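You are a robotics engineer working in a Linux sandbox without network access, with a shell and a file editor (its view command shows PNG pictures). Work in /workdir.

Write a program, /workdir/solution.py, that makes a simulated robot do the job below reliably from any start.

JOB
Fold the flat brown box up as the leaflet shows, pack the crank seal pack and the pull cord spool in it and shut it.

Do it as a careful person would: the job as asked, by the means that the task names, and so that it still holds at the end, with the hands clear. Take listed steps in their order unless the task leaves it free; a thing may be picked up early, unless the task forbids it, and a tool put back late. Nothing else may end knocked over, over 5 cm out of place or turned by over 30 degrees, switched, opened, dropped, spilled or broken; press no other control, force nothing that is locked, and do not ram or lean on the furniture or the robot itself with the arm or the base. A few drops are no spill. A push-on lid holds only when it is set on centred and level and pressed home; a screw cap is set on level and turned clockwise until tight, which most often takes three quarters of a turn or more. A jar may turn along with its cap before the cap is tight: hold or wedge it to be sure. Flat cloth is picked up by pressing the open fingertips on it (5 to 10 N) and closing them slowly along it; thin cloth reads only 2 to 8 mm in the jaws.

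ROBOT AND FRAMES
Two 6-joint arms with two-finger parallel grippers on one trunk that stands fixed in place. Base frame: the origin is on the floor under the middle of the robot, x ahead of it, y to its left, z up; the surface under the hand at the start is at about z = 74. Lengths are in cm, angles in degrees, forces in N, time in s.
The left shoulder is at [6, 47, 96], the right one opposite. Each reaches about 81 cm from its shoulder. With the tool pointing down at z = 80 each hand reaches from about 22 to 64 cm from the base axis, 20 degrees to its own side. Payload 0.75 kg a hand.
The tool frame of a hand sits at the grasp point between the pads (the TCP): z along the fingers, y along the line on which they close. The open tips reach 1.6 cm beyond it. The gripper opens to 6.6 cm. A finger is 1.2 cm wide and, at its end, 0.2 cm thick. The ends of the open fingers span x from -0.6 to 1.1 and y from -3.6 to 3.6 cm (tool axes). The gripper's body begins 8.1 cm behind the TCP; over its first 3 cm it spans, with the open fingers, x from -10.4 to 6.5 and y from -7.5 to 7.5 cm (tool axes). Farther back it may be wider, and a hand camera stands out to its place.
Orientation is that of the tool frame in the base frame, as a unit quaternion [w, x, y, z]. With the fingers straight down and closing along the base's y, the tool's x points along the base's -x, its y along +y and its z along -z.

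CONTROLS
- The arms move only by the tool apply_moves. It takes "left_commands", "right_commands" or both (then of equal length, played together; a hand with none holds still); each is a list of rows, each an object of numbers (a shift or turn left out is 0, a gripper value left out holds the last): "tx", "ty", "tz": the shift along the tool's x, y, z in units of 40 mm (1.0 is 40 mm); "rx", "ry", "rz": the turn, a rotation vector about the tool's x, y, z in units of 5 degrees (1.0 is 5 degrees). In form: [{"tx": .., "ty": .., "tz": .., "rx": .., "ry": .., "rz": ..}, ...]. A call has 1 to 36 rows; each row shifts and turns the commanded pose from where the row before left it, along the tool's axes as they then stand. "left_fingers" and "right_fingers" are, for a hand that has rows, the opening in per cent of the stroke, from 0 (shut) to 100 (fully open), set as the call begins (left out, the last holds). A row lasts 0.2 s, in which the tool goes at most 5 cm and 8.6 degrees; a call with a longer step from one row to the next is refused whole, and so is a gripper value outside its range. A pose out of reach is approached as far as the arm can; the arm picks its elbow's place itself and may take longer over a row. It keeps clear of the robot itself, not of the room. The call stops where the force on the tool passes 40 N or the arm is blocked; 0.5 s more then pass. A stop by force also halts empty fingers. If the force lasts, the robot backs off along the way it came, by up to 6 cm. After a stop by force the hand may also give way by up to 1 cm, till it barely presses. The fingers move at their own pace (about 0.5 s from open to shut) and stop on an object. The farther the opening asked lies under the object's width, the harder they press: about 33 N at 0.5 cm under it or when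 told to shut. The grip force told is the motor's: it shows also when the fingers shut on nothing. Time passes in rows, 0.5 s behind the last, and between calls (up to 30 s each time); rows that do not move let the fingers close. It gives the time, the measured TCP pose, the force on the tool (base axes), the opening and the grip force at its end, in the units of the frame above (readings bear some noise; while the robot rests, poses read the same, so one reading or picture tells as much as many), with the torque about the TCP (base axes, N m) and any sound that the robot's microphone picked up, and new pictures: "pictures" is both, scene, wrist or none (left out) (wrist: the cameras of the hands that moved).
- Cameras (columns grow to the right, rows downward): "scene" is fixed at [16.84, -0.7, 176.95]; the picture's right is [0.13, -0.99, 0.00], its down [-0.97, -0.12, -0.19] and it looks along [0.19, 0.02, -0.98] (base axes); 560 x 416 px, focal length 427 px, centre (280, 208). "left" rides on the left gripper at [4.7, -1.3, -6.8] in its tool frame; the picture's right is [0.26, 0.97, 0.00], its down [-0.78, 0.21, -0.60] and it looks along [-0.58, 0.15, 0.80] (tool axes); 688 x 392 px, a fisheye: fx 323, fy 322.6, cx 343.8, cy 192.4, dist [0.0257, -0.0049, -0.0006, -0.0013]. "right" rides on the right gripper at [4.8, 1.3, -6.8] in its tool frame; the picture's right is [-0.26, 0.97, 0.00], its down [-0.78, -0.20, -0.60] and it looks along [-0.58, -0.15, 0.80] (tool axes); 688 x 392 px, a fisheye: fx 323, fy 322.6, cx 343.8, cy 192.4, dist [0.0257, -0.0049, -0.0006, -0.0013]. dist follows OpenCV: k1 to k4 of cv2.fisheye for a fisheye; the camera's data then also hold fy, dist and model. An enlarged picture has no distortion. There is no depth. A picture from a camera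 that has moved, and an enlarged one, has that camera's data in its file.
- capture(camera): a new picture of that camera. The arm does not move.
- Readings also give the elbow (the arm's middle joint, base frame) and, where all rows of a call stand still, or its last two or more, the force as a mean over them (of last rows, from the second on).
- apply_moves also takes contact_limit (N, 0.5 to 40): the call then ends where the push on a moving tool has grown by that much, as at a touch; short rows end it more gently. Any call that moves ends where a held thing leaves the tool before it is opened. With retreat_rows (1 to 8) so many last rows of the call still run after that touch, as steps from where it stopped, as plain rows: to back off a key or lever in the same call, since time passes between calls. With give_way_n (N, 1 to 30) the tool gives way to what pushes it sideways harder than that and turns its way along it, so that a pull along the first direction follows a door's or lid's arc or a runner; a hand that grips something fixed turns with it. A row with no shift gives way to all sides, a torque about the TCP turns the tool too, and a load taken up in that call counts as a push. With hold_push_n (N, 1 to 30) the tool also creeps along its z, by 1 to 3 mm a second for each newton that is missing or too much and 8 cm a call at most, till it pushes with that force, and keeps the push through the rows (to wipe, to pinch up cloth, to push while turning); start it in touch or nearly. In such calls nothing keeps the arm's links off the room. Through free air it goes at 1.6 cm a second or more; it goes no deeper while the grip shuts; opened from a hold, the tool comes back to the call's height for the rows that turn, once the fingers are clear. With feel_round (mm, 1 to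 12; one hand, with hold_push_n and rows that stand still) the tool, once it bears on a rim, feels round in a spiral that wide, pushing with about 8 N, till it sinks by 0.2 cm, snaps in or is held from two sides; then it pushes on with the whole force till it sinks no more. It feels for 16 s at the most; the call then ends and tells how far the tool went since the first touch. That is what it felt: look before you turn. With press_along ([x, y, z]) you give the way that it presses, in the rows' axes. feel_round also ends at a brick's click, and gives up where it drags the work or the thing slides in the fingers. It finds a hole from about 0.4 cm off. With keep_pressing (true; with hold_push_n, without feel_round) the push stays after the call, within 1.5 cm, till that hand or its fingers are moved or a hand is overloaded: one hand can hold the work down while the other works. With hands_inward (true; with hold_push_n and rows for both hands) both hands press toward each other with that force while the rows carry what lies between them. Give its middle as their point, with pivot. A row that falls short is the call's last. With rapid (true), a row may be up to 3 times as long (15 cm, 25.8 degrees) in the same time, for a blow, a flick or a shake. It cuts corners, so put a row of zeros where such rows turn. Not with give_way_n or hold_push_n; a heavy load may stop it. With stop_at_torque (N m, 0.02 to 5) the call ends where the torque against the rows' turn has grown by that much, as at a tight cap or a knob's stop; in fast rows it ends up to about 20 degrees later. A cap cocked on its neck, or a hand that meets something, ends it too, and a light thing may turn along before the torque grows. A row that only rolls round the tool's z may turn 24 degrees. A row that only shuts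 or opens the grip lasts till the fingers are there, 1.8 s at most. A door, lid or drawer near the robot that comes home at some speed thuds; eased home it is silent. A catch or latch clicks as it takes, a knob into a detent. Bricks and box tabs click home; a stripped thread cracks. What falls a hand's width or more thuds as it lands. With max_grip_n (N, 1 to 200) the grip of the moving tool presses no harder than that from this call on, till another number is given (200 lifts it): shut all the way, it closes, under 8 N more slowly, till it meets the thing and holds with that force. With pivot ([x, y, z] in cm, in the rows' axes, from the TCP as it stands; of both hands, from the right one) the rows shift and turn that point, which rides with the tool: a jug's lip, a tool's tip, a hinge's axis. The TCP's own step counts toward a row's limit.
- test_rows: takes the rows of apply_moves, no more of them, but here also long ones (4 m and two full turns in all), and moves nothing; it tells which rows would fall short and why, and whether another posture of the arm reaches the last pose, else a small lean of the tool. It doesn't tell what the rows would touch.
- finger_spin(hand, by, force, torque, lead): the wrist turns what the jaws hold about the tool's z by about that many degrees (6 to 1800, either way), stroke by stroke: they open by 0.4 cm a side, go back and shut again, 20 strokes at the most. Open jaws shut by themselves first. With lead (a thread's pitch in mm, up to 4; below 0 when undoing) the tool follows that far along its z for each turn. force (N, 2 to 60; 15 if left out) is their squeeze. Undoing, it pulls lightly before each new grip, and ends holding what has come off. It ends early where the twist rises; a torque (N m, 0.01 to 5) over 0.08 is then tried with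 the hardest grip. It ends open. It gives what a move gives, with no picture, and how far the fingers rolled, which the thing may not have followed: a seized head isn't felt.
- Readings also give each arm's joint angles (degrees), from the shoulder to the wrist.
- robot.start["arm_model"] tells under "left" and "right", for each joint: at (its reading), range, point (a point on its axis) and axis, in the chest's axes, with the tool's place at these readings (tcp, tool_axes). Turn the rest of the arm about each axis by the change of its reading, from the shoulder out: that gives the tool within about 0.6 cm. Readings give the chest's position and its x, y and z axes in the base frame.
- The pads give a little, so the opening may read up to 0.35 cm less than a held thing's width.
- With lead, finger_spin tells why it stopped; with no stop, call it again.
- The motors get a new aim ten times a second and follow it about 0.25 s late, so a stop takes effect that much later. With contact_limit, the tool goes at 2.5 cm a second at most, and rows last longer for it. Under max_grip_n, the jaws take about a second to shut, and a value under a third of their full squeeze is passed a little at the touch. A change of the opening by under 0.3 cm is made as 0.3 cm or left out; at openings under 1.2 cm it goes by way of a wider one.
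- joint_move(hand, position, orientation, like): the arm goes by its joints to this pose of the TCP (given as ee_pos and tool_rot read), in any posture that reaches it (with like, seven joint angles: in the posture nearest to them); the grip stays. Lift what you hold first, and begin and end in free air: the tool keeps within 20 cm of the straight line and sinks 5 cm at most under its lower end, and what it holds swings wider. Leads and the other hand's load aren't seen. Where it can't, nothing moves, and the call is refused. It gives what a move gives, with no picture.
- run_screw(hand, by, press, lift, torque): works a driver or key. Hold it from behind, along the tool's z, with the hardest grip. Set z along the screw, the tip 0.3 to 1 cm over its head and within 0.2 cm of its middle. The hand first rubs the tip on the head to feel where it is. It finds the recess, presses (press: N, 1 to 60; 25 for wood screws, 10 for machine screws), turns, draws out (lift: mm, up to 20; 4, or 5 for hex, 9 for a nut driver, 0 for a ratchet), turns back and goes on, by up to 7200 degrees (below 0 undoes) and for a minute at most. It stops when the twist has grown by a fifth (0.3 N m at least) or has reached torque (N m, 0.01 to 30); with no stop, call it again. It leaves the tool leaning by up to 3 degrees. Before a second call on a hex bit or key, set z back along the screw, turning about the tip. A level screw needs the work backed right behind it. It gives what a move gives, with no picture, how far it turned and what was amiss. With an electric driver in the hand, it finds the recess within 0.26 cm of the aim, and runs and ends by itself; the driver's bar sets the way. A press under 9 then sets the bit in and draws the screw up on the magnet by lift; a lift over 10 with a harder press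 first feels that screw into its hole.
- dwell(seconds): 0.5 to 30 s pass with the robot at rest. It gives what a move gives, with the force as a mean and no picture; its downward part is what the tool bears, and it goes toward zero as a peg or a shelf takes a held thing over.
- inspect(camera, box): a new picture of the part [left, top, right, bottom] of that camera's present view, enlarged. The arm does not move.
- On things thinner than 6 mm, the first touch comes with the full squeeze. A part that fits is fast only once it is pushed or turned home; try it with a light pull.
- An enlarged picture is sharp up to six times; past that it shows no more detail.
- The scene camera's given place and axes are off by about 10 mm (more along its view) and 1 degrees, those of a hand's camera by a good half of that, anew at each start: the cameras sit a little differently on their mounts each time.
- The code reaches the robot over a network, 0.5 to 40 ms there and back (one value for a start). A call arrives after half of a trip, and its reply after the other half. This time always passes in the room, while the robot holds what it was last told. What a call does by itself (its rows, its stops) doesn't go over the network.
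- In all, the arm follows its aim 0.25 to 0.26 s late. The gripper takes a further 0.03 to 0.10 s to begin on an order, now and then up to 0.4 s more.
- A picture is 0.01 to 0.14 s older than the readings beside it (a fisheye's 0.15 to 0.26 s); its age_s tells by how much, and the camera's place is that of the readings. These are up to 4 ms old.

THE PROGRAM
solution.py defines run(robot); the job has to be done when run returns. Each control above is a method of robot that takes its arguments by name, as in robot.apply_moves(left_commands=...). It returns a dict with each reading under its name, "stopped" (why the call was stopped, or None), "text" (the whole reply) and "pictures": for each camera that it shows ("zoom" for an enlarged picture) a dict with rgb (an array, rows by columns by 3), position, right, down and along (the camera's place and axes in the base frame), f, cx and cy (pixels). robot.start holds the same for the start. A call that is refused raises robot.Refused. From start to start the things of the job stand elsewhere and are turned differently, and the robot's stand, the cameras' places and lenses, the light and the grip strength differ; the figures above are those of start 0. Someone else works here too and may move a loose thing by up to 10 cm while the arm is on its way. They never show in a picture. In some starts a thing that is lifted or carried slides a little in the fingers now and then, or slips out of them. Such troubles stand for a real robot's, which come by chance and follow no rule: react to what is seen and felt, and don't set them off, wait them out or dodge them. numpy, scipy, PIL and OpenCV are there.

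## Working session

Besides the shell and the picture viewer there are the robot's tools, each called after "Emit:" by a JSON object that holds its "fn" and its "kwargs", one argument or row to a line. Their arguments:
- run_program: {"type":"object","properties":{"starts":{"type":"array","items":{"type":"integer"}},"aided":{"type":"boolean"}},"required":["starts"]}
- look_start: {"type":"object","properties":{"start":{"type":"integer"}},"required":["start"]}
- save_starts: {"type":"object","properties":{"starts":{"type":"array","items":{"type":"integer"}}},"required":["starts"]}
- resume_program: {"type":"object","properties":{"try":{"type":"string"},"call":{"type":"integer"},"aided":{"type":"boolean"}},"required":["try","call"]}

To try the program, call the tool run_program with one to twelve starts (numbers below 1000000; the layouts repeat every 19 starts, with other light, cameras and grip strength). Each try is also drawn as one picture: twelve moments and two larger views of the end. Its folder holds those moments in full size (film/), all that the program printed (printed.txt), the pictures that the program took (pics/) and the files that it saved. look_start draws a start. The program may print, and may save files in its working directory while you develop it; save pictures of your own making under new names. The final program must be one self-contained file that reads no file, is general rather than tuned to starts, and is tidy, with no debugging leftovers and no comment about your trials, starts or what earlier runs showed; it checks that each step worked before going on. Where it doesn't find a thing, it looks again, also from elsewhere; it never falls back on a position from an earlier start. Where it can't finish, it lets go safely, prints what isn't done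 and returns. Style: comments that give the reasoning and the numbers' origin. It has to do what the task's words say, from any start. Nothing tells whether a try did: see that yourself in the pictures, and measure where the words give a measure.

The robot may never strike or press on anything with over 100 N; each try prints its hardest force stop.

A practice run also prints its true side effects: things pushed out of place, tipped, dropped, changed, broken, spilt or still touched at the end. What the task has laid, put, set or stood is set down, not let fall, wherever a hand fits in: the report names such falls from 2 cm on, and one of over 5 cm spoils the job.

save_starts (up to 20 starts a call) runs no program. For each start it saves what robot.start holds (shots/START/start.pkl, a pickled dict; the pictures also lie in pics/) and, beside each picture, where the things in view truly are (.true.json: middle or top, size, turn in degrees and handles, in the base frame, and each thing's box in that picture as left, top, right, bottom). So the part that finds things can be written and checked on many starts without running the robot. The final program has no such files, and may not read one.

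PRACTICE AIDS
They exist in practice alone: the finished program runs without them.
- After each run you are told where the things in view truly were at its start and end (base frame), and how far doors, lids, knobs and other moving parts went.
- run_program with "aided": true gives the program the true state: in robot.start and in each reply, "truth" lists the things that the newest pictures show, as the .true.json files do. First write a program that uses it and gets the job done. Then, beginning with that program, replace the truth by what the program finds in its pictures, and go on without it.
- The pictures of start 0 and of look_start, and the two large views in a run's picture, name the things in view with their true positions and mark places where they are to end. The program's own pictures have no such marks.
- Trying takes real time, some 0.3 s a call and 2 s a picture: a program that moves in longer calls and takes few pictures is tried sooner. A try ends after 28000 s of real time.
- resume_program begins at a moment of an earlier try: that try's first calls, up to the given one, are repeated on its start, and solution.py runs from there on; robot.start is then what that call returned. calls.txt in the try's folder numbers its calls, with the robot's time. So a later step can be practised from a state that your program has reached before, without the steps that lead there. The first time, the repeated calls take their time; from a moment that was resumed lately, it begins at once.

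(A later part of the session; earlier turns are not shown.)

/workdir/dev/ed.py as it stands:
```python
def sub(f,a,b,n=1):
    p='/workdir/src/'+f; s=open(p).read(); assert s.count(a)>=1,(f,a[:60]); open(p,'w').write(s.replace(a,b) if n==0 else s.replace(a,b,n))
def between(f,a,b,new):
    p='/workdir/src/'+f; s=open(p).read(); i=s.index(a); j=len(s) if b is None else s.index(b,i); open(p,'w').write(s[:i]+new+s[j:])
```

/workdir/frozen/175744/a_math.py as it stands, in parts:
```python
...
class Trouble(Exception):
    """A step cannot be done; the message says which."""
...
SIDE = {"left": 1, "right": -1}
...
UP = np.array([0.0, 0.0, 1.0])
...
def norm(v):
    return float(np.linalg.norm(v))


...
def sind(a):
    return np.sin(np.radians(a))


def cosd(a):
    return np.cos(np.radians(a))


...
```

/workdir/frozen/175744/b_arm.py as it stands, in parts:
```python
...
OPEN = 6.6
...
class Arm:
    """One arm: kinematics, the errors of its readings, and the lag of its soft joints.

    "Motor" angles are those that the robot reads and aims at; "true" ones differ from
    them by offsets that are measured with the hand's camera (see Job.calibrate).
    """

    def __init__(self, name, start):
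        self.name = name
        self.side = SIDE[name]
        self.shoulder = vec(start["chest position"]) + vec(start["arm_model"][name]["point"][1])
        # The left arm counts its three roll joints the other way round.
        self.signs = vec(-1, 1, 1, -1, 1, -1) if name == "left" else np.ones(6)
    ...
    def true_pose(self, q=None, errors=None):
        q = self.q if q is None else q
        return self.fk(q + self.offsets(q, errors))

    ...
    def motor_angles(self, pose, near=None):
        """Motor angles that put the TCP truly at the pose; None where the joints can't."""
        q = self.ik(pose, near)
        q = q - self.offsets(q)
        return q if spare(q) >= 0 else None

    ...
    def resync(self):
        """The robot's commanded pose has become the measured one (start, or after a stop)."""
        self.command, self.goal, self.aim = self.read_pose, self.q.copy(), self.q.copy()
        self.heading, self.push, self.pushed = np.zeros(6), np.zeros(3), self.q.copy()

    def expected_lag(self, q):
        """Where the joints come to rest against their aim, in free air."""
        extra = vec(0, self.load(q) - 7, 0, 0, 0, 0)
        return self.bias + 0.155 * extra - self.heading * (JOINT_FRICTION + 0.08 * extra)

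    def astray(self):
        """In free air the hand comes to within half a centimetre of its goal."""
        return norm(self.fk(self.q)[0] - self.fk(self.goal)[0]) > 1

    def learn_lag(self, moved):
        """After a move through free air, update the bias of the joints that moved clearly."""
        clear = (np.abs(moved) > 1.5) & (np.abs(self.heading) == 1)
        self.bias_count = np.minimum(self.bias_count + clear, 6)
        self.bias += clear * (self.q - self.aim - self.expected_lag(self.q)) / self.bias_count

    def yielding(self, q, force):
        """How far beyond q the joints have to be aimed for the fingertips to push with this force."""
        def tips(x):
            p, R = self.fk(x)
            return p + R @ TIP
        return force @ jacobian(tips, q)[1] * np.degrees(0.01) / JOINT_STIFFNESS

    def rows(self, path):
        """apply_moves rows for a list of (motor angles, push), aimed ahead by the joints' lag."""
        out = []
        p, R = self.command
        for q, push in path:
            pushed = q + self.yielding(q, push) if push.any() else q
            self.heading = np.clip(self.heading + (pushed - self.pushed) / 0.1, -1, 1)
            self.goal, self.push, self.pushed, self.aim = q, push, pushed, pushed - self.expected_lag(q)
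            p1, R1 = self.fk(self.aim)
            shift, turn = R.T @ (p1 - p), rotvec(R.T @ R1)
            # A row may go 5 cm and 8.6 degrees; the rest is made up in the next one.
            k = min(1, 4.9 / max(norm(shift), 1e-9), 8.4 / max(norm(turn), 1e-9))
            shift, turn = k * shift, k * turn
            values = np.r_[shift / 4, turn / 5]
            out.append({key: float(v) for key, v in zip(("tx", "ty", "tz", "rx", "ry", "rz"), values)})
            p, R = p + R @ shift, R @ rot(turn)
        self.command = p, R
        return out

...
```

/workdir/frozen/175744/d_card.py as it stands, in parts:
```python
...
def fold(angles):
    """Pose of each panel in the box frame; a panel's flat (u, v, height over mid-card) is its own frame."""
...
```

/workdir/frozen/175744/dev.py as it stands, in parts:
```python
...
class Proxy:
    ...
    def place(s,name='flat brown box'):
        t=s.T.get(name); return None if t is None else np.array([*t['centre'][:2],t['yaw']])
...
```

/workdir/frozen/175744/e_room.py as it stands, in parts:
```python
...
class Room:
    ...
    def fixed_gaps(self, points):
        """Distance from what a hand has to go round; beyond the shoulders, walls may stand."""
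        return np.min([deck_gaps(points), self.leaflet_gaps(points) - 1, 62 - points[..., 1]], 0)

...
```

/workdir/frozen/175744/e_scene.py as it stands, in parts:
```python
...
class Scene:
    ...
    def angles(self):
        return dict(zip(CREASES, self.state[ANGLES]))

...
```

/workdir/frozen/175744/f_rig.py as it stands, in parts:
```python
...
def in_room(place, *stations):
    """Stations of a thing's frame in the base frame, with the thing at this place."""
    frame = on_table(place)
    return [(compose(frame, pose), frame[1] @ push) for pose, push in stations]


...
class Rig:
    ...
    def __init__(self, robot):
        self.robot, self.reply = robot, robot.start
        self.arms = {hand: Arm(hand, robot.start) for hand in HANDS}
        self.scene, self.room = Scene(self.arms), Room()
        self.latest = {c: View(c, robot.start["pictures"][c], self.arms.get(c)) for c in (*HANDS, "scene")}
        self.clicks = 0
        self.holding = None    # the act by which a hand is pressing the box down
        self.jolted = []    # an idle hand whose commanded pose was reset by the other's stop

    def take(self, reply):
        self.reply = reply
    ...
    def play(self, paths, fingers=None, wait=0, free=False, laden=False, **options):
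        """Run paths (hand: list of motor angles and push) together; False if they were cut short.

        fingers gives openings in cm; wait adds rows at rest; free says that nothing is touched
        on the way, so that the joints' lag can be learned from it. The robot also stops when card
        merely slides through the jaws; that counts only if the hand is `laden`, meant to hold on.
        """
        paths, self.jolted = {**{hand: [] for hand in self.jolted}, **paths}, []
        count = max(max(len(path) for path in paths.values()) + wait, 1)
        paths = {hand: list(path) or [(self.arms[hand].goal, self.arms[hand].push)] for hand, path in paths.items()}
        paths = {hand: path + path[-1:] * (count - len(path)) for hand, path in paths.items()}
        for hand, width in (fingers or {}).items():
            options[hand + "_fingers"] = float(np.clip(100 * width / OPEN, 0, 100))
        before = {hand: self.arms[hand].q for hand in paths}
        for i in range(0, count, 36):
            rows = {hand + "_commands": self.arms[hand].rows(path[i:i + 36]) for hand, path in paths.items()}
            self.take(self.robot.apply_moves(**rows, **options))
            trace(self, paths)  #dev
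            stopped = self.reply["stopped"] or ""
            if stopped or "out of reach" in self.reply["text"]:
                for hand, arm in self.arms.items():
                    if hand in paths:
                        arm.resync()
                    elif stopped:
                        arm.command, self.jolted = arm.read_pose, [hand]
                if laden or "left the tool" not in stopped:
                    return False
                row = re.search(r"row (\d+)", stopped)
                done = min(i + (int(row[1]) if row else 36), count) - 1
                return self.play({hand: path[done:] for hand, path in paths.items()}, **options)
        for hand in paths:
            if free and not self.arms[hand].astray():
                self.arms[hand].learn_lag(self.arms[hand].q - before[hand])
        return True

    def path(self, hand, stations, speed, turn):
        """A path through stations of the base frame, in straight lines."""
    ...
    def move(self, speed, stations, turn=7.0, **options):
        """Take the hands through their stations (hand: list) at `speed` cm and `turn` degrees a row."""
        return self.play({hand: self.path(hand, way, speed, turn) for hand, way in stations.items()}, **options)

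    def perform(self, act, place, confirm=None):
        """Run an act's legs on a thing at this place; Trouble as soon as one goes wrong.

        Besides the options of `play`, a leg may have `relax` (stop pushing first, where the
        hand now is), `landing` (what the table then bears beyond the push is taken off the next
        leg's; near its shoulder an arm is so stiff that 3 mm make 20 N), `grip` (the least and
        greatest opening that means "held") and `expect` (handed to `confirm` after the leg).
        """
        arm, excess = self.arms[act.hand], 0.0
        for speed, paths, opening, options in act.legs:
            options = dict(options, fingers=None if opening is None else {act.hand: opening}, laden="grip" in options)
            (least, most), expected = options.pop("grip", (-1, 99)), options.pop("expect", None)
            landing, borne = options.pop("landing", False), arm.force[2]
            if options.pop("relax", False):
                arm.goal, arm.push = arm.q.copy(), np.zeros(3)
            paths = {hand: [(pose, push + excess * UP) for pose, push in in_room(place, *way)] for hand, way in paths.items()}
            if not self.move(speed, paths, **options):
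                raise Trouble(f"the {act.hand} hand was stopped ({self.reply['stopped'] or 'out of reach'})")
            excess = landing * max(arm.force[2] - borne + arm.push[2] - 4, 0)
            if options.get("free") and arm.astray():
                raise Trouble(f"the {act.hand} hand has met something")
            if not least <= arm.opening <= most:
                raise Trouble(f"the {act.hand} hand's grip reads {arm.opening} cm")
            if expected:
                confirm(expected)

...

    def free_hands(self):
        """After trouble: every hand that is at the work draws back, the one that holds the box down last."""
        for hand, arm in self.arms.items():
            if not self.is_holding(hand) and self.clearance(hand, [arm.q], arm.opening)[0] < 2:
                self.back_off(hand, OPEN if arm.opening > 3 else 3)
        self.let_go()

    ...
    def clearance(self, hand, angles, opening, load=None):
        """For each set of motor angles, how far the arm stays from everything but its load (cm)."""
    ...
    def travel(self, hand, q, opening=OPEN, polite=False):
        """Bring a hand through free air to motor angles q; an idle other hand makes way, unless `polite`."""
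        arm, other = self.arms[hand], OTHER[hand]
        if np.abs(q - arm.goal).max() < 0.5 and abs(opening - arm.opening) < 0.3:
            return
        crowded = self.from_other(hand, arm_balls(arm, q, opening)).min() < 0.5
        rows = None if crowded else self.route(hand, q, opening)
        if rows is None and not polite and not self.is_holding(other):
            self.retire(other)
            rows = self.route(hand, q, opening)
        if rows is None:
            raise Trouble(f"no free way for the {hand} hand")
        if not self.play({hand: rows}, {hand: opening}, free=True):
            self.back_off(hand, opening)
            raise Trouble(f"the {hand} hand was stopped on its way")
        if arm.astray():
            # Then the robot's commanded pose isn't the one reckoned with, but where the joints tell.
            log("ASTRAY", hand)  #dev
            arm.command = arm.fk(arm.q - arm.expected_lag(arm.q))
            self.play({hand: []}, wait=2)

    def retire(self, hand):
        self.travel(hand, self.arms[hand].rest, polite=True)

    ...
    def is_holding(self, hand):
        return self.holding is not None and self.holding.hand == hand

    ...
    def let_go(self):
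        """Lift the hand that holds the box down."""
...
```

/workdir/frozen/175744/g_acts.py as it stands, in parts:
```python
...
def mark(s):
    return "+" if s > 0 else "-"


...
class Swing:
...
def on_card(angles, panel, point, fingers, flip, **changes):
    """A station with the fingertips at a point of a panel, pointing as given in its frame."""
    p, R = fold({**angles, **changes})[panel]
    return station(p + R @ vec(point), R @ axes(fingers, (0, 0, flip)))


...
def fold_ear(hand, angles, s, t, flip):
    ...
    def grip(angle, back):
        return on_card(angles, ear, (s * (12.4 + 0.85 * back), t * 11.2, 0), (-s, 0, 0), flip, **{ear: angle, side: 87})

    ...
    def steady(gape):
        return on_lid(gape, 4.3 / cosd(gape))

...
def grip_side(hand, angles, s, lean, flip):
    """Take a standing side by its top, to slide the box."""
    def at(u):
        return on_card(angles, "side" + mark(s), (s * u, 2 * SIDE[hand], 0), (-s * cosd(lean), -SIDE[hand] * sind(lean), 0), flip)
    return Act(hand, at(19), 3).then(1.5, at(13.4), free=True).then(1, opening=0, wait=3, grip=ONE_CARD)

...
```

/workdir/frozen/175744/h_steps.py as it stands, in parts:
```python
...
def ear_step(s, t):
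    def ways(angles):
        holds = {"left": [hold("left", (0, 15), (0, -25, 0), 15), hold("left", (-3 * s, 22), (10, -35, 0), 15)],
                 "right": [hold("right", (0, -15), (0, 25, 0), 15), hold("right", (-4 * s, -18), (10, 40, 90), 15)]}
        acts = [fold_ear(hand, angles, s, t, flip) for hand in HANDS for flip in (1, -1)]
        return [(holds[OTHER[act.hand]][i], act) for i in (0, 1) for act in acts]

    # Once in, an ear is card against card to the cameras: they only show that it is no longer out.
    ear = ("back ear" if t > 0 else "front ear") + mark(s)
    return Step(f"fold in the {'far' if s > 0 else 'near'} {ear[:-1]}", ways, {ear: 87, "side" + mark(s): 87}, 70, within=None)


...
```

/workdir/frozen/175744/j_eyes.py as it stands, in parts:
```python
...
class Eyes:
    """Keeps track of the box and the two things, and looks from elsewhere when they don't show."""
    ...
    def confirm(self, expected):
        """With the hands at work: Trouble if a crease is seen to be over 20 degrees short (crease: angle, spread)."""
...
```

```bash
cd /workdir && cat dev/rp.py; grep -n "STEP roll" runs/058_start5/log.txt runs/058_start8/log.txt | cut -c1-120; sed -n 340,352p runs/058_start5/log.txt | cut -c1-250; sed -n 337,345p runs/058_start8/log.txt | cut -c1-300
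```

```text
"""offline replay: job from a checkpoint, views from a run's pictures"""
import sys,os,pickle,json,glob,builtins
sys.path[:0]=['/workdir/src','/workdir/dev']
import dev,l_job
from l_job import *
from PIL import Image
builtins.log=print
class RB:
    class Refused(Exception): pass
    def __init__(s,start): s.start=start
def job_at(run,call):
    cwd=os.getcwd(); os.makedirs('/tmp/rp',exist_ok=True); os.chdir('/tmp/rp')
    job=dev.resume(RB(pickle.load(open(f'/workdir/runs/{run}/start.pkl','rb'))),run,call); job.run=run; os.chdir(cwd); return job
def view(job,n,run=None):
    f=glob.glob(f'/workdir/runs/{run or job.run}/pics/{n:03d}_*.png')[0]; d=json.load(open(f[:-4]+'.json')); d['rgb']=np.array(Image.open(f))[...,:3]
    c=f.split('_')[-1][:-4]; arm=job.rig.arms.get(c); v=View(c,d,arm,job.eyes.first[c].picture.gain)
    if arm:
        st=job.rig.robot.start; w,x,y,z=st[c+'_tool_rot']; p0=vec(st[c+'_ee_pos']),Rotation.from_quat([x,y,z,w]).as_matrix()
        m=compose(invert(p0),job.eyes.first[c].picture.pose); v.q=arm.ik(compose(v.picture.pose,invert(m)))
    return v
def show(ims,cols=2,name='z'):
    h=max(i.shape[0] for i in ims); w=max(i.shape[1] for i in ims); o=np.zeros((h*((len(ims)+cols-1)//cols),w*cols,3),'u1')
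    for k,i in enumerate(ims): o[k//cols*h:k//cols*h+i.shape[0],k%cols*w:k%cols*w+i.shape[1]]=i
    Image.fromarray(o).save(f'/workdir/pics/{name}.png')
def classes(p):
    im=(p.rgb*.5).clip(0,255).astype('u1')
    for m,c in ((p.table,(0,60,0)),(p.card,(120,90,0)),(p.white,(255,255,255)),(p.orange,(255,0,0)),(p.deep_blue,(0,0,255))): im[m]=c
    return im
def picno(run,call):
    """picture number of a capture call"""
    calls=[int(l.split()[0]) for l in open(f'/workdir/runs/{run}/calls.txt') if l.split()[0].isdigit() and 'capture' in l]
    nos=sorted({int(os.path.basename(f).split('_')[0]) for f in glob.glob(f'/workdir/runs/{run}/pics/*.png')}-{0})
    return nos[calls.index(call)+len(nos)-len(calls)]
def misfit_pic(job,V,st):
    ims=[]
    for v in V:
        b=job.room.backdrop(*job.rig.shots([v])[0],np.zeros((1,4))); print(v.camera,Scene.misfit([v],[b],st),v.pixel_area(st))
        inner=v.shadow(st); near,far=(cv2.dilate(inner,np.ones((k,k),'u1')) for k in (5,25))
        im=classes(v.picture)[::2,::2].copy(); im[(cv2.erode(inner,np.ones((5,5),'u1'))>0)&(b<0)]=(255,0,255); im[(far>near)&(b>0)]=(0,255,255)
        ims.append(cv2.resize(im,None,fx=2,fy=2,interpolation=0))
    show(ims)
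runs/058_start5/log.txt:275:STEP roll the front wall over the ears call 296 t522 cpu76 {'inner': 13, 'side-': 87, 'fe-':
runs/058_start8/log.txt:317:STEP roll the front wall over the ears call 343 t615 cpu95 {'be+': 87, 'side+': 86, 'be-': 8
#366 t622 n3 R[-0.5  -6.74  1.57] e[0.01 0.31 0.19] F[ 1 -1 -6] o4.7 inner=109 top=7
#367 t624 n5 R[ 0.   -7.33  9.  ] e[-0.73  0.24 -3.17] F[  6  22 -24] o4.7 top=9 front=60 back=16 fe+=88 side+=90 be+=94 box[34.5 -0.3 -7. ]
SEEN #370 S+R s0 fit176 mis19.3 [35.05 -0.51 -6.12] d[ 0.55 -0.21  0.88] front 81.6~0.8(59.7) top 68.3~9.6(9.0) inner 72.5~26.0(109.6) back 0.3~0.1(16.6) side+ 87.5~0.9(90.4) fe+ 89.4~6.0(88.1) be+ 85.6~1.1(94.6) side- 80.0~0.9(91.8) fe- 89.2~6.0(88.
#371 t629 n12 L[0.02 4.31 9.74] e[ 0.3  -0.16 -0.31] F[-1  2 -4] o0.0 inner=110 top=10 front=49 be+=86 lid=5 box[35.2 -0.5 -7. ]
#372 t632 n12 L[-9.43 35.12 32.52] e[0.1  0.06 0.09] F[ 5 -2  2] o6.6
#373 t634 n11 R[ -1.15 -36.22  32.47] e[ 0.12 -0.24 -0.1 ] F[5 4 3] o6.6 inner=68 top=21 back=6 lid=-1 box[36.2 -3.3 -5. ]
#374 t640 n15 L[-11.08  -3.56  16.4 ] e[ 0.07 -0.01 -0.07] F[-2  6  1] o6.6
SEEN #377 S+L s0 fit188 mis66.0 [36.01 -2.08 -6.02] d[-0.19  1.22 -1.02] front 83.4~0.6(48.8) top 65.2~8.2(20.7) inner 64.7~21.5(67.5) back 0.3~0.1(5.8) side+ 89.1~0.6(90.2) fe+ 89.4~6.0(87.9) side- 79.4~0.7(91.7) fe- 89.6~6.0(88.4) cpu86
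SEEN #377 S+L s1 fit252 mis42.0 [36.39 -3.32 -5.59] d[ 0.19 -0.02 -0.59] front 81.8~0.7(48.8) top 68.0~9.6(20.7) inner 70.9~25.8(67.5) back 0.3~0.1(5.8) side+ 90.1~0.5(90.2) fe+ 89.4~6.0(87.9) side- 79.9~0.6(91.7) fe- 88.9~5.9(88.4) cpu88
SEEN #377 S+L s2 fit438 mis0.1 [36.36 -3.49 -4.73] d[ 0.16 -0.19  0.27] front 45.7~0.6(48.8) top 47.9~3.7(20.7) inner 42.5~3.4(67.5) back 6.5~0.8(5.8) lid -1.7~1.0(-0.9) flap 0.9~1.0(0.6) side+ 91.6~0.5(90.2) fe+ 90.5~0.8(87.9) be+ 84.2~0.8(85.4) win
RESULT roll the front wall over the ears True 0
PLAN 1.27 [35.   0.  -7.5] () [inf]
SLIDE [36.36 -3.49 -4.73] -> [35.   0.  -7.5] [35.   0.  -7.5] 7 ('right', array([ 8.48, -2.41,  6.5 ])) []
TROUBLE the right hand was stopped (stopped in row 2 (left hand): the force on the tool passed its limit at 40 N (the readings are from after the stop); the commanded pose is now the measured one)
#363 t639 n1 L[0.04 4.28 0.3 ] e[-0.15  0.2   0.02] F[ 1  1 26] o0.0 R[-0.17 -6.75  2.08] e[ 0.01  0.02 -0.01] F[ 1 -2  1] o2.1 front=90 inner=75 top=88
#364 t640 n2 R[-0.17 -6.75  2.08] e[-0.04  0.25  0.13] F[ 1  3 -2] o3.1 front=88 inner=66
#365 t642 n4 R[-0.16 -6.62  6.07] e[-0.2   0.12  0.16] F[ 0 -3 -3] o2.9 front=84 inner=39 top=61
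#366 t644 n6 R[-0.16 -6.56 13.07] e[-0.26  0.21  0.14] F[-1 -1 -4] o2.9 front=52 fe+=88 inner=36 top=55
#367 t645 n3 R[-0.16 -6.56 16.07] e[-0.28  0.21  0.08] F[-1 -1 -4] o2.9
#368 t648 n12 L[-0.1   4.51  8.82] e[ 0.14 -0.06  0.04] F[-1  0 -4] o0.0
SEEN #371 S+R s0 fit323 mis0.0 [34.71  3.82 -7.8 ] d[ 0.51 -0.18 -0.8 ] front 51.2~1.2(51.3) top 56.2~2.1(54.7) inner 35.8~1.8(36.5) side+ 90.9~0.4(90.1) fe+ 89.1~6.0(88.3) be+ 85.1~2.1(87.0) side- 84.5~0.9(90.1) fe- 87.8~5.9(88.8) be- 86.8~5.5(88.3) cpu98
RESULT roll the front wall over the ears None 0
```

```bash
cd /workdir && cat src/i_plan.py src/k_move.py
```

```text
from h_steps import *  #dev


# ---------------------------------------------------------------- where to work
#
# The arms reach each step only with the box in some places, so it is slid about between steps.
# Margins are in cm, below 0 where something can't be done. Sliding the box once costs 1.

PLACES = grid(np.arange(23, 52, 1.5), np.arange(-14, 31, 2), np.arange(-45, 46, 7.5))
COMPASS = np.array([(cosd(a), sind(a)) for a in range(0, 360, 20)])
PARKING_COST = 2.0


def outermost(balls):
    """Of each layer 2.5 cm thick, the balls that stand out farthest to some side."""
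    level = np.round(balls[:, 2] / 2.5)
    layers = [balls[level == z] for z in np.unique(level)]
    return np.vstack([layer[np.unique((layer[:, :2] @ COMPASS.T + layer[:, 3:]).argmax(0))] for layer in layers])


def in_the_way(held, angles):
    """Whether standing card leaves no room for the hand that holds the box down."""
    balls = held.balls(held.hand)
    balls = balls[balls[:, 2] > 1.5]
    return (np.min(list(card_gaps(balls[:, :3], angles).values()), 0) < balls[:, 3]).any()


def strain(margin):
    return np.where(margin < 0, np.inf, 0.08 * np.maximum(3 - margin, 0) ** 2)


def apart(a, b, degrees=3):
    """How far places lie apart, with so many degrees of turn counting as 1 cm."""
    return np.linalg.norm((a - b) / (1, 1, degrees), axis=-1)


class Planner:
    def __init__(self, rig):
        self.rig, self.room = rig, rig.room
        self.maps, self.things = {}, {}
        self.parked = []    # a thing's name for each time that it was moved aside
        self.bans = []    # a step and a test for the places from which it has proved impossible

    def reach(self, hand, poses, places):
        """Margins of the joints through these poses of a thing, for each of its places."""
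        arm, margins = self.rig.arms[hand], np.full(len(places), np.inf)
        alive, q = np.arange(len(places)), None
        for (p, R), _ in poses:
            some = places[alive]
            q = arm.ik((placed(some, p[None])[:, 0], turned(some, R.T).swapaxes(1, 2)), q)
            margins[alive] = np.minimum(margins[alive], spare(q - arm.errors[:6]) - 0.5)
            keep = margins[alive] >= 0
            alive, q = alive[keep], q[keep]
        return margins

    def thing_margins(self, balls, places):
        """Margins from each loose thing, as a row for each."""
        balls = balls[balls[:, 2] - balls[:, 3] < 3]
        points = placed(places, balls[:, :3])
        return np.array([(thing_gaps(*thing, points) - balls[:, 3]).min(1, initial=99) - 1.3
                         for thing in self.room.things.items()]).reshape(-1, len(places))

    def act_margins(self, act, places):
        """An act's margins for the arms and what is fixed, and those from the loose things."""
        margins, loose = np.full(len(places), np.inf), np.full((len(self.room.things), len(places)), np.inf)
        for hand in act.starts:
            margins = np.minimum(margins, self.reach(hand, act.poses(hand), places))
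            alive, balls = margins >= 0, act.balls(hand)
            if alive.any():
                loose[:, alive] = np.minimum(loose[:, alive], self.thing_margins(balls, places[alive]))
                balls = outermost(balls) if alive.sum() > 50 else balls
                gaps = self.room.fixed_gaps(placed(places[alive], balls[:, :3])) - balls[:, 3]
                margins[alive] = np.minimum(margins[alive], gaps.min(1) - 0.3)
        return margins, loose

    def on_table_by(self, points, places):
        return -outside_by(self.room.table, placed(places, points)).max(1)

    def card_margins(self, angles, places):
        """The same for the box itself. Flat card may hang over the table's edge or lie under the deck."""
        balls = flat_points(np.vstack(folded(COVERS, angles)))
        margins = np.minimum(self.on_table_by(RIMS[0], places) + 3,
                             self.room.leaflet_gaps(placed(places, outermost(balls)[:, :3])).min(1) - 0.5)
        high = balls[balls[:, 2] > 2.3]
        if len(high):
            margins = np.minimum(margins, deck_gaps(placed(places, outermost(high)[:, :3])).min(1) - 0.5)
        thin = balls[np.unique(np.round(balls / 2.5), axis=0, return_index=True)[1]]
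        return margins, self.thing_margins(thin, places)

    def weigh(self, step, angles, places, care=0.0):
        """The ways to do a step, the cost of each at each place, and where each loose thing blocks it.

        `care` is kept in hand (cm), for a box that will come to lie only near the place.
        """
        before, after = self.card_margins(angles, places), self.card_margins({**angles, **step.result}, places)
        card, card_loose = np.minimum(before[0], after[0]), np.minimum(before[1], after[1])
        for banned, test in self.bans:
            card[test(places) & (banned is step)] = -1
        some = card >= 0
        ways, costs, blocked, known = step.ways(angles), [], [], {}
        for held, act in ways:
            margins, loose = card.copy(), card_loose.copy()
            if held and ball_gaps(held.balls(held.hand, -1), act.balls(act.hand)).min() < 0.8:
                margins[:] = -1
            else:
                for part in filter(None, (held, act)):
                    if part not in known:
                        known[part] = self.act_margins(part, places[some])
                    margins[some] = np.minimum(margins[some], known[part][0])
                    loose[:, some] = np.minimum(loose[:, some], known[part][1])
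            if held:
                margins = np.minimum(margins, self.on_table_by(held.poses(held.hand)[-1][0][0][None], places) + 1)
            cramped = held is not None and in_the_way(held, angles)
            costs.append(strain(margins) + 0.5 * (margins < care / 2) + 4 * cramped + 0.02 * len(costs))
            blocked.append(loose < care)
        return ways, np.array(costs), dict(zip(self.room.things, np.swapaxes(blocked, 0, 1)))

    def without(self, weighed, gone):
        """The costs of the ways if these things are out of the way."""
        _, costs, blocked = weighed
        return np.where(np.any([blocked[name] for name in self.room.things if name not in gone], 0), np.inf, costs)

    def chart(self, steps, angles):
        """Weigh each step at all PLACES, anew whenever a loose thing has moved."""
        if any(apart(place, self.things.get(name, 0), 10) > 1.5 for name, place in self.room.things.items()):
            self.maps, self.things = {}, dict(self.room.things)
        for step in steps:
            if step not in self.maps:
                self.maps[step] = self.weigh(step, angles, PLACES, 0.8)
            angles = {**angles, **step.result}

    def rule_out(self, step, middle, radius, degrees=3):
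        self.bans.append((step, lambda places: apart(places, middle, degrees) < radius))
        self.maps.pop(step, None)

    def itinerary(self, steps, here, place, gone):
        """The cost of all steps and the box's place for each; `here` weighs the first at its present place."""
        values = [np.zeros(len(PLACES))]
        for i in reversed(range(len(steps))):
            packed = [step.name for step in steps[:i + 1]]
            own = self.without(self.maps[steps[i]], [*gone, *packed]).min(0)
            values.insert(0, own + np.minimum(values[0], 1 + values[0].min()))
        places, totals = [], []
        for now, later in zip(values, values[1:]):
            nearest = apart(PLACES, place).argmin()
            staying = now[nearest]
            if not places:
                staying = self.without(here, [*gone, steps[0].name]).min() + min(later[nearest], 1 + later.min())
            moving = 1 + now + 0.02 * apart(PLACES, place)
            place = PLACES[moving.argmin()] if moving.min() < staying else place
            places.append(place)
            totals.append(min(moving.min(), staying))
        return totals[0], places

    def plan(self, steps, angles, place):
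        """The cheapest course: its cost, the box's place for each step, and the things to move aside first."""
        self.chart(steps, angles)
        here, courses = self.weigh(steps[0], angles, place[None]), []
        for count in range(len(self.room.things) + 1):
            for gone in itertools.combinations(self.room.things, count):
                cost, places = self.itinerary(steps, here, place, gone)
                courses.append((cost + PARKING_COST * sum(1 + self.parked.count(name) for name in gone), places, gone))
        return min(courses, key=lambda course: course[0])
from j_eyes import *  #dev


# ---------------------------------------------------------------- sliding and carrying

def glide(*places):
    """Places along straight lines through the given ones, about 0.7 cm or 2 degrees apart."""
    legs = [np.linspace(a, b, int(apart(a, b) / 0.7) + 2)[1:] for a, b in zip(places, places[1:])]
    return np.vstack([places[0], *legs])


class Porter:
    """Slides the box and carries the two things."""

    def __init__(self, rig, eyes, planner):
        self.rig, self.eyes, self.planner = rig, eyes, planner
        self.scene, self.room = rig.scene, rig.room

    def handles(self):
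        """Acts that take hold of the box so as to slide it, the best first."""
        angles, handles = self.scene.angles, []
        for lean, s, hand, flip in itertools.product((0, 22), (1, -1), HANDS, (1, -1)):
            if angles["side" + mark(s)] > 80:
                act = grip_side(hand, angles, s, lean, flip)
                balls = act.balls(hand)
                gaps = card_gaps(balls[:, :3], angles)
                if all((gap - balls[:, 3]).min() > 0.5 for panel, gap in gaps.items() if panel != "side" + mark(s)):
                    handles.append(act)
        if max(angles["front"], angles["top"], angles["back"], angles["flap"]) < 5:
            # Fingertips hold flat card better than the table does; with the jaws open they also turn it.
            for v, lean, (hand, own), turn in itertools.product((2, 17), (10, 30), SIDE.items(), (45, 0, 90)):
                act = hold(hand, (0, v), (lean * cosd(turn), -lean * own * sind(turn), -own * turn), 14, OPEN)
                balls = act.balls(hand)
                gaps = card_gaps(balls[:, :3], angles)
                if all((gaps[panel] - balls[:, 3]).min() > 0.5 for panel in ("side+", "side-") if angles[panel] > 5):
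                    handles.append(act)
        return handles

    def choose_slide(self, target):
        """The handle and the way that get nearest to the target, and the things that lie in that way."""
        place, options = self.scene.place.copy(), []
        middle = (place + target) / 2
        corners = ([], [(*place[:2], target[2])], [(*target[:2], place[2])], [(*middle[:2], place[2]), (*middle[:2], target[2])])
        handles = self.handles()
        for corner in corners:
            way = glide(place, *map(vec, corner), target)
            # What is tight already where the box lies may stay so, but must not get tighter.
            card, card_loose = (m - np.minimum(m[..., :1] - 0.1, 0) for m in self.planner.card_margins(self.scene.angles, way))
            for number, act in enumerate(handles):
                margins, loose = self.planner.act_margins(act, way)
                count = np.r_[np.minimum(margins, card) < 0, True].argmax()
                if count > 1:
                    blocking = [name for name, m in zip(self.room.things, np.minimum(loose, card_loose)) if m[:count].min() < 0]
                    cost = (0.4 * apart(way[count - 1], target) + 0.3 * strain(margins[:count].min()) + 0.005 * count
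                            + PARKING_COST * len(blocking) + 0.01 * number + 0.3 * act.last[1].any())
                    options.append((cost, act, way[:count], blocking))
        return min(options, key=lambda option: option[0])[1:] if options else (None, [place], [])

    def slide(self, target, later):
        """Slide the box toward a target; False if it can't be brought nearer. `later` are the places after that."""
        rig = self.rig
        act, way, blocking = self.choose_slide(target)
        log("SLIDE", self.scene.place, "->", target, way[-1], len(way), act and (act.hand, act.last[0][0]), blocking)  #dev
        if apart(way[-1], target) > max(apart(way[0], target) - 2, 0.1):
            return False
        if blocking:
            return self.park(blocking[0], [*way[::4], *later])
        rig.let_go()
        rig.retire(OTHER[act.hand])
        rig.approach(act, way[0])
        if not self.eyes.look(act.hand):
            return True
        way += np.linspace(1, 0, len(way))[:, None] * (self.scene.place - way[0])
        rig.perform(act, way[0])
        poses, pushes = zip(*(in_room(place, act.last)[0] for place in way))
        # Pressed card takes about 4 N along the way; a gripped box next to nothing.
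        stations = [(pose, push + 4 * push.any() * unit(pose[0] - before[0] + 1e-6))
                    for before, pose, push in zip(poses, poses[1:], pushes[1:])]
        arrived = rig.move(5, {act.hand: stations}, laden=True)
        self.scene.unsettle(1, 3, way[-1] if arrived else None)
        if not arrived:
            raise Trouble("sliding the box was stopped")
        start, opening = act.starts[act.hand]
        rig.move(1, {act.hand: [(poses[-1], np.zeros(3))]}, fingers={act.hand: opening}, wait=2)
        rig.move(1.5, {act.hand: in_room(way[-1], start)})
        self.eyes.look(act.hand)
        return True

    def choose_carry(self, name, goals):
        """The hand, its tilt and the stations that take a thing to one of the goals (x, y, yaw, cost)."""
        start, options = self.room.things[name], []
        grips = start[2] + vec(0, 180) if name == PACK else np.arange(0, 360, 30)
        firsts = np.array([(*start[:2], yaw) for yaw in grips])
        lasts = np.vstack([goals, goals + (0, 0, 180, 0)])
        turns = (lasts[:, 2] - firsts[:, 2:] + 180) % 360 - 180
        for hand, tilt in itertools.product(HANDS, (0, 15, -15, 30, -30)):
            act = pick_up(hand, tilt, 0)
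            margins = np.minimum(self.planner.act_margins(act, firsts)[0][:, None], self.planner.act_margins(act, lasts[:, :3])[0])
            costs = lasts[:, 3] + strain(margins) + 0.003 * np.abs(turns) + 0.01 * abs(tilt)
            options += [(costs[i, j], act, tilt, np.linspace(firsts[i], (*lasts[j, :2], firsts[i, 2] + turns[i, j]), 26))
                        for i, j in zip(*np.nonzero(costs < np.inf))]
        card = placed(self.scene.place[None], np.vstack(folded(COVERS, self.scene.angles)))[0]
        standing = np.vstack([card[card[:, 2] > TABLE + 1.5], (999, 0, 0)])
        for _, act, tilt, way in sorted(options, key=lambda option: option[0])[:300]:
            arm = self.rig.arms[act.hand]
            heights = np.interp(cdist(way[:, :2], standing[:, :2]).min(1), (8, 14), (CARRY_HIGH, CARRY_LOW))
            stations = [in_room(place, above_thing(tilt, z))[0] for place, z in zip(way, heights)]
            ends = [in_room(way[i], above_thing(tilt, z))[0] for i in (0, -1) for z in (1.3, CARRY_HIGH)]
            angles = [arm.ik(pose) - arm.errors[:6] for pose, _ in ends + stations[::3]]
            if self.planner.act_margins(act, way)[0].min() >= 0 and self.rig.clearance(act.hand, angles, OPEN, name).min() > 0.4:
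                return act.hand, tilt, way, stations
        return None

    def carry(self, name, goals):
        """Take a thing to one of the goals and look where it has come to lie; False if no hand can."""
        rig, eyes = self.rig, self.eyes
        rig.let_go()
        searched = False
        for _ in range(5):
            choice = self.choose_carry(name, goals)
            if choice is None:
                return False
            hand, tilt, way, stations = choice
            log("CARRY", name, hand, tilt, way[0], way[-1])  #dev
            planned = self.room.things[name]
            take = pick_up(hand, tilt, eyes.floor(way[0]))
            rig.retire(OTHER[hand])
            rig.approach(take, way[0])
            # Someone may have moved it meanwhile.
            seen = eyes.spot(name, rig.views("scene", hand))
            if seen is None and not searched:
                eyes.find(name)
                searched = True
                continue
            self.room.things[name] = planned if seen is None else seen
            if apart(self.room.things[name], planned, 8) < 1.2:
                break
        else:
            raise Trouble(f"the {name} does not stay where it is seen")
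        start = way[0] + self.room.things[name] - planned
        rig.perform(take, start)
        try:
            box = self.scene.place.copy()
            if not rig.move(2, {hand: stations}, laden=True):
                raise Trouble(f"carrying the {name} was stopped ({rig.reply['stopped']})")
            if eyes.recognise(rig.views("scene")) and apart(self.scene.place, box) > 1:
                raise Trouble("the box has been moved")
            self.put_down(name, hand, tilt, way[-1])
        except Trouble as trouble:
            print("Trouble:", trouble)
            log("TROUBLE", trouble)  #dev
            if ONE_THING[0] < rig.arms[hand].opening < ONE_THING[1]:
                # It is still in the hand, so it goes back to where it lay.
                p, R = rig.arms[hand].true_pose()
                above = vec(p[0], p[1], TABLE + CARRY_HIGH + 1.6), R
                rig.move(1.5, {hand: [(above, np.zeros(3)), *in_room(start, above_thing(tilt, CARRY_HIGH))]})
                self.put_down(name, hand, tilt, start)
            else:
                rig.back_off(hand, OPEN)
        eyes.find(name, *rig.views("scene", hand))
        return True

    def put_down(self, name, hand, tilt, place):
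        self.room.things[name] = place
        self.rig.perform(set_down(hand, tilt, self.eyes.floor(place)), place)

    def park(self, name, places):
        """Set a thing down where the blank leaves it alone at these places and between them; False if it can't be."""
        size = np.linalg.norm(CORNERS[name][:, :2], axis=1).max()
        spots = grid(np.arange(24, 60, 2.5), np.arange(-46, 10, 2.5), [TABLE])
        free = [-outside_by(self.room.table, spots) - 1.5, self.room.leaflet_gaps(spots) - 3,
                *(thing_gaps(*thing, spots) - 3 for thing in self.room.things.items() if thing[0] != name)]
        spots = spots[(np.min(free, 0) > size) & (cdist(spots[:, :2], self.room.things[name][None, :2])[:, 0] > 4)]
        flat = np.vstack(COVERS)[::2]
        now, later = (cdist(spots, placed(some, flat).reshape(-1, 3)).min(1) - size
                      for some in (self.scene.place[None], glide(self.scene.place, *places)[::5]))
        # Fingers work up to 5 cm outside the blank's edge. The right hand has to fetch the thing
        # again, and points straight down with ease to about 52 cm from its shoulder.
        way, stretch = cdist(spots[:, :2], (self.room.things[name][:2], self.rig.arms["right"].shoulder[:2])).T
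        costs = 0.4 * np.maximum(5 - later, 0) + 0.02 * way + 0.06 * np.maximum(stretch - 52, 0)
        best = [i for i in np.argsort(costs) if now[i] > 1 and stretch[i] < 62][:40]
        self.planner.parked.append(name)
        return bool(best) and self.carry(name, np.array([(*spots[i, :2], turn, costs[i]) for i in best for turn in (0, 60, 120)]))
```

```bash
cd /workdir && cp -r src /tmp/src_058 && python3 - <<'E'
import sys; sys.path.insert(0,'dev')
from ed import *
# --- arm: trim
sub('b_arm.py','(see Job.calibrate)','(see Eyes.calibrate)')
sub('b_arm.py','''        self.heading, self.push, self.pushed = np.zeros(6), np.zeros(3), self.q.copy()
''','''        self.heading, self.push, self.pushed = np.zeros(6), np.zeros(3), self.q.copy()
        self.trim = np.zeros(6)    # added to the aim for as long as the hand stays at its goal

    def relax(self):
        """Give up pushing, and stay where the hand has got to."""
        self.goal, self.push, self.trim = self.q.copy(), np.zeros(3), np.zeros(6)
''')
sub('b_arm.py','''            self.goal, self.push, self.pushed, self.aim = q, push, pushed, pushed - self.expected_lag(q)
''','''            self.trim = self.trim * (q is self.goal)
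            self.goal, self.push, self.pushed, self.aim = q, push, pushed, pushed - self.expected_lag(q) + self.trim
''')
# --- rig
sub('f_rig.py','''        self.jolted = []    # an idle hand whose commanded pose was reset by the other's stop
''','''        self.jolted = []    # an idle hand whose commanded pose was reset by the other's stop
        self.busy = []    # hands in the middle of an act
''')
between('f_rig.py','''        paths, self.jolted = {**{hand: [] for''','''        for hand, width in (fingers''','''        asked, paths, self.jolted = list(paths), {**{hand: [] for hand in self.jolted}, **paths}, []
        count = max(max(len(path) for path in paths.values()) + wait, 1)
        paths = {hand: list(path) or [(self.arms[hand].goal, self.arms[hand].push)] for hand, path in paths.items()}
        paths = {hand: path + path[-1:] * (count - len(path)) for hand, path in paths.items()}
''')
sub('f_rig.py','''                    if hand in paths:
                        arm.resync()''','''                    if hand in asked or hand in stopped:
                        arm.resync()''')
sub('f_rig.py','''self.play({hand: path[done:] for hand, path in paths.items()}, **options)
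        for hand in paths:''','''self.play({hand: paths[hand][done:] for hand in asked}, **options)
        for hand in asked:''')
between('f_rig.py','''    def perform(self''','''    def free_hands''','''    def steady(self, weights):
        """Trim the aim of the hand that holds the box down till it reads its push and no more.

        Friction in its joints alone can add 18 N to that reading, and at 40 N all motion is stopped.
        `weights` say which parts (x, y, z) of the reading count.
        """
        if self.holding is not None:
            arm = self.arms[self.holding.hand]
            excess = (arm.force + arm.push) * weights
            if norm(excess) > 4:
                arm.trim = arm.trim + arm.yielding(arm.q, excess)
                self.play({arm.name: []})

    def perform(self, act, place, confirm=None):
        """Run an act's legs on a thing at this place; Trouble as soon as one goes wrong.

        Besides the options of `play`, a leg may have `relax` (stop pushing first), `landing` (what
        the table then bears over 12 N is taken off the next leg's push: near its shoulder an arm is
        so stiff that 3 mm make 20 N), `grip` (the least and greatest opening that means "held")
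        and `expect` (handed to `confirm` after the leg).
        """
        arm, excess, self.busy = self.arms[act.hand], 0.0, list(act.starts)
        for number, (speed, paths, opening, options) in enumerate(act.legs):
            if act is not self.holding:
                # Once the work is under way, the sideways part is what keeps the box in its place.
                self.steady(UP if number else 1)
            options = dict(options, fingers=None if opening is None else {act.hand: opening}, laden="grip" in options)
            (least, most), expected = options.pop("grip", (-1, 99)), options.pop("expect", None)
            landing, borne = options.pop("landing", False), arm.force[2]
            if options.pop("relax", False):
                arm.relax()
            paths = {hand: [(pose, push + excess * UP) for pose, push in in_room(place, *way)] for hand, way in paths.items()}
            if not self.move(speed, paths, **options):
                raise Trouble(f"the {act.hand} hand was stopped ({self.reply['stopped'] or 'out of reach'})")
            excess = landing * max(arm.force[2] - borne - 12, 0)
            if options.get("free") and arm.astray():
                raise Trouble(f"the {act.hand} hand has met something")
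            if not least <= arm.opening <= most:
                raise Trouble(f"the {act.hand} hand's grip reads {arm.opening} cm")
            if expected:
                confirm(expected)
        self.busy = []

    def back_off(self, hand, opening):
        """Stop pushing, let go, and draw the fingers out the way they point, then upward."""
        arm = self.arms[hand]
        arm.relax()
        self.play({hand: []})
        self.play({hand: []}, {hand: opening}, wait=2, max_grip_n=200)
        for back, up in ((4, 0), (2, 5), (0, 3)):
            p, R = arm.true_pose(arm.goal)
            pose = p - back * R[:, 2] + up * UP, R
            if arm.motor_angles(pose, arm.goal) is not None and self.room.fixed_gaps(pose[0] - 10 * R[:, 2]) > 3:
                self.move(1.2, {hand: [(pose, np.zeros(3))]})
        self.busy = [other for other in self.busy if other != hand]

''')
sub('f_rig.py','''            if not self.is_holding(hand) and self.clearance(hand, [arm.q], arm.opening)[0] < 2:
                self.back_off(hand, OPEN if arm.opening > 3 else 3)
        self.let_go()''','''            if not self.is_holding(hand) and (hand in self.busy or self.clearance(hand, [arm.q], arm.opening)[0] < 2):
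                self.back_off(hand, OPEN if arm.opening > 3 else 3)
        self.let_go()
        self.busy = []''')
between('f_rig.py','''        if not self.play({hand: rows}, {hand: opening}, free=True):''','''    def retire''','''        before = arm.q
        if not self.play({hand: rows}, {hand: opening}, free=True):
            self.back_off(hand, opening)
            raise Trouble(f"the {hand} hand was stopped on its way")
        if arm.astray():
            # Nothing is near enough to be touched, so what was learned of the joints' lag doesn't hold here.
            log("ASTRAY", hand)  #dev
            arm.bias_count[:] = 0
            arm.learn_lag(arm.q - before)
            self.play({hand: []}, wait=2)

''')
sub('f_rig.py','''            self.holding = None
            self.move(2, {hand: [(pose, np.zeros(3)) for pose in poses]})''','''            self.holding = None
            arm.relax()
            self.move(2, {hand: [(pose, np.zeros(3)) for pose in poses]}, wait=1)''')
# --- ears / sides
sub('g_acts.py','**{ear: angle, side: 87})','**{ear: angle, side: 89.5})')
sub('h_steps.py','{ear: 87, "side" + mark(s): 87}','{ear: 87, "side" + mark(s): 88.5}')
sub('g_acts.py','''    def at(u):
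        return on_card(angles, "side" + mark(s), (s * u, 2 * SIDE[hand], 0), (-s * cosd(lean), -SIDE[hand] * sind(lean), 0), flip)
''','''    side, fingers = "side" + mark(s), (-s * cosd(lean), -SIDE[hand] * sind(lean), 0)

    def at(u):
        # The grip must not pull the side outward, which would undo some of its fold.
        return on_card(angles, side, (s * u, 2 * SIDE[hand], 0), fingers, flip, **{side: max(angles[side], 88)})
''')
E
grep -n "bias_count" src/*.py; sed -n 296,322p runs/058_start5/log.txt | cut -c1-250
```

```text
src/b_arm.py:46:        self.bias, self.bias_count = JOINT_BIAS.copy(), np.ones(6)
src/b_arm.py:155:        self.bias_count = np.minimum(self.bias_count + clear, 6)
src/b_arm.py:156:        self.bias += clear * (self.q - self.aim - self.expected_lag(self.q)) / self.bias_count
src/f_rig.py:249:            arm.bias_count[:] = 0
#321 t560 n5 R[  0.   -16.9    3.02] e[-0.23  0.22  0.09] F[-3 -4  4] o6.5
#322 t564 n15 R[  0.   -10.71   6.27] e[-0.05  0.09 -0.  ] F[-4 -5  2] o6.5 front=85
#323 t566 n4 R[ 0.   -9.66  6.2 ] e[-0.45  0.5  -0.05] F[ -3 -10   3] o6.5 inner=20 fe-=95 top=16 front=91 fe+=98
#324 t566 n2 R[ 0.   -9.22  6.09] e[-0.45  0.4  -0.13] F[ -4 -10   6] o6.5 inner=25 fe-=101 top=22 fe+=105
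#325 t567 n2 R[ 0.   -8.72  5.91] e[-0.44  0.13 -0.13] F[-3 -7  9] o6.6 inner=28 top=28
#326 t568 n2 R[ 0.   -8.27  5.56] e[-0.47 -0.04 -0.18] F[-3 -6  9] o6.6 top=42
#327 t570 n3 R[ 0.   -7.83  5.05] e[-0.52 -0.33 -0.27] F[-2 -5  9] o6.6 fe-=98 top=60 fe+=99
#328 t571 n3 R[ 0.   -7.42  4.49] e[-0.33 -0.31  0.04] F[ -4 -10  15] o6.6 inner=36
#329 t572 n7 R[ 0.   -5.45  4.23] e[-0.1  -0.12 -0.19] F[-1 -5  5] o6.5 inner=38 side-=85 top=62 fe+=97
#330 t574 n3 R[ 0.   -5.41  4.05] e[-0.08 -0.03 -0.03] F[-4 -7  5] o5.8 inner=42 fe-=96 top=66 fe+=96
#331 t575 n3 R[ 0.   -5.71  3.32] e[-0.06 -0.04  0.13] F[-5 -7  5] o4.8 inner=51 side-=88 fe-=92 top=75 front=89 fe+=92 side+=88
#332 t576 n3 R[ 0.   -6.2   2.54] e[-0.04  0.01  0.13] F[-4 -6  4] o3.9 inner=70 fe-=89 front=88 fe+=89
#333 t578 n3 R[ 0.   -6.79  2.08] e[-0.04  0.04  0.03] F[-4 -5  4] o2.6 inner=91 top=72
#334 t581 n13 R[ 0.   -7.33  2.7 ] e[-0.03  0.25 -0.53] F[  4  11 -12] o0.8 inner=115 top=65 front=90
#335 t582 n4 R[ 0.   -7.33  2.7 ] e[-0.06  0.23 -0.5 ] F[  6  15 -10] o0.8
#336 t584 n3 R[ 0.   -7.33  2.5 ] e[-0.09  0.23 -0.35] F[0 5 6] o0.8
#337 t585 n3 R[ 0.   -7.33  2.3 ] e[-0.1   0.22 -0.17] F[ 1  6 13] o0.8
#338 t586 n3 R[ 0.   -7.33  2.1 ] e[-0.1   0.22  0.03] F[-1  1 14] o0.8
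#339 t587 n3 R[ 0.   -7.33  1.8 ] e[-0.09  0.24  0.26] F[ 2  6 19] o0.8
#340 t588 n3 R[-0.09 -7.09  2.06] e[-0.    0.01  0.  ] F[-2 -5 -7] o0.8
#341 t590 n3 R[-0.09 -7.09  2.06] e[0.03 0.43 0.22] F[-1  1 -2] o3.1 inner=99 top=60 front=89
#342 t591 n5 R[ 0.   -7.33  9.  ] e[-0.09 -0.08 -0.15] F[ 0 -1 -3] o3.0 inner=68 fe-=88 top=41 front=52 fe+=88
SEEN #345 S+R s0 fit270 mis0.0 [35.19  0.18 -7.02] d[ 0.19 -0.42 -0.02] front 52.2~0.7(51.9) top 61.3~1.9(40.6) inner 46.3~2.1(67.6) side+ 88.7~0.5(88.1) fe+ 89.2~6.0(87.9) side- 81.1~0.9(88.4) fe- 89.0~6.0(87.8) cpu81
RESULT roll the front wall over the ears True 0
PLAN 0.2 [35.19  0.18 -7.02] () [0.]
WAY 0 right 0.0
#346 t595 n6 R[  0.   -10.5   10.59] e[-0.23  0.27  0.1 ] F[ 5  5 -3] o6.5
```

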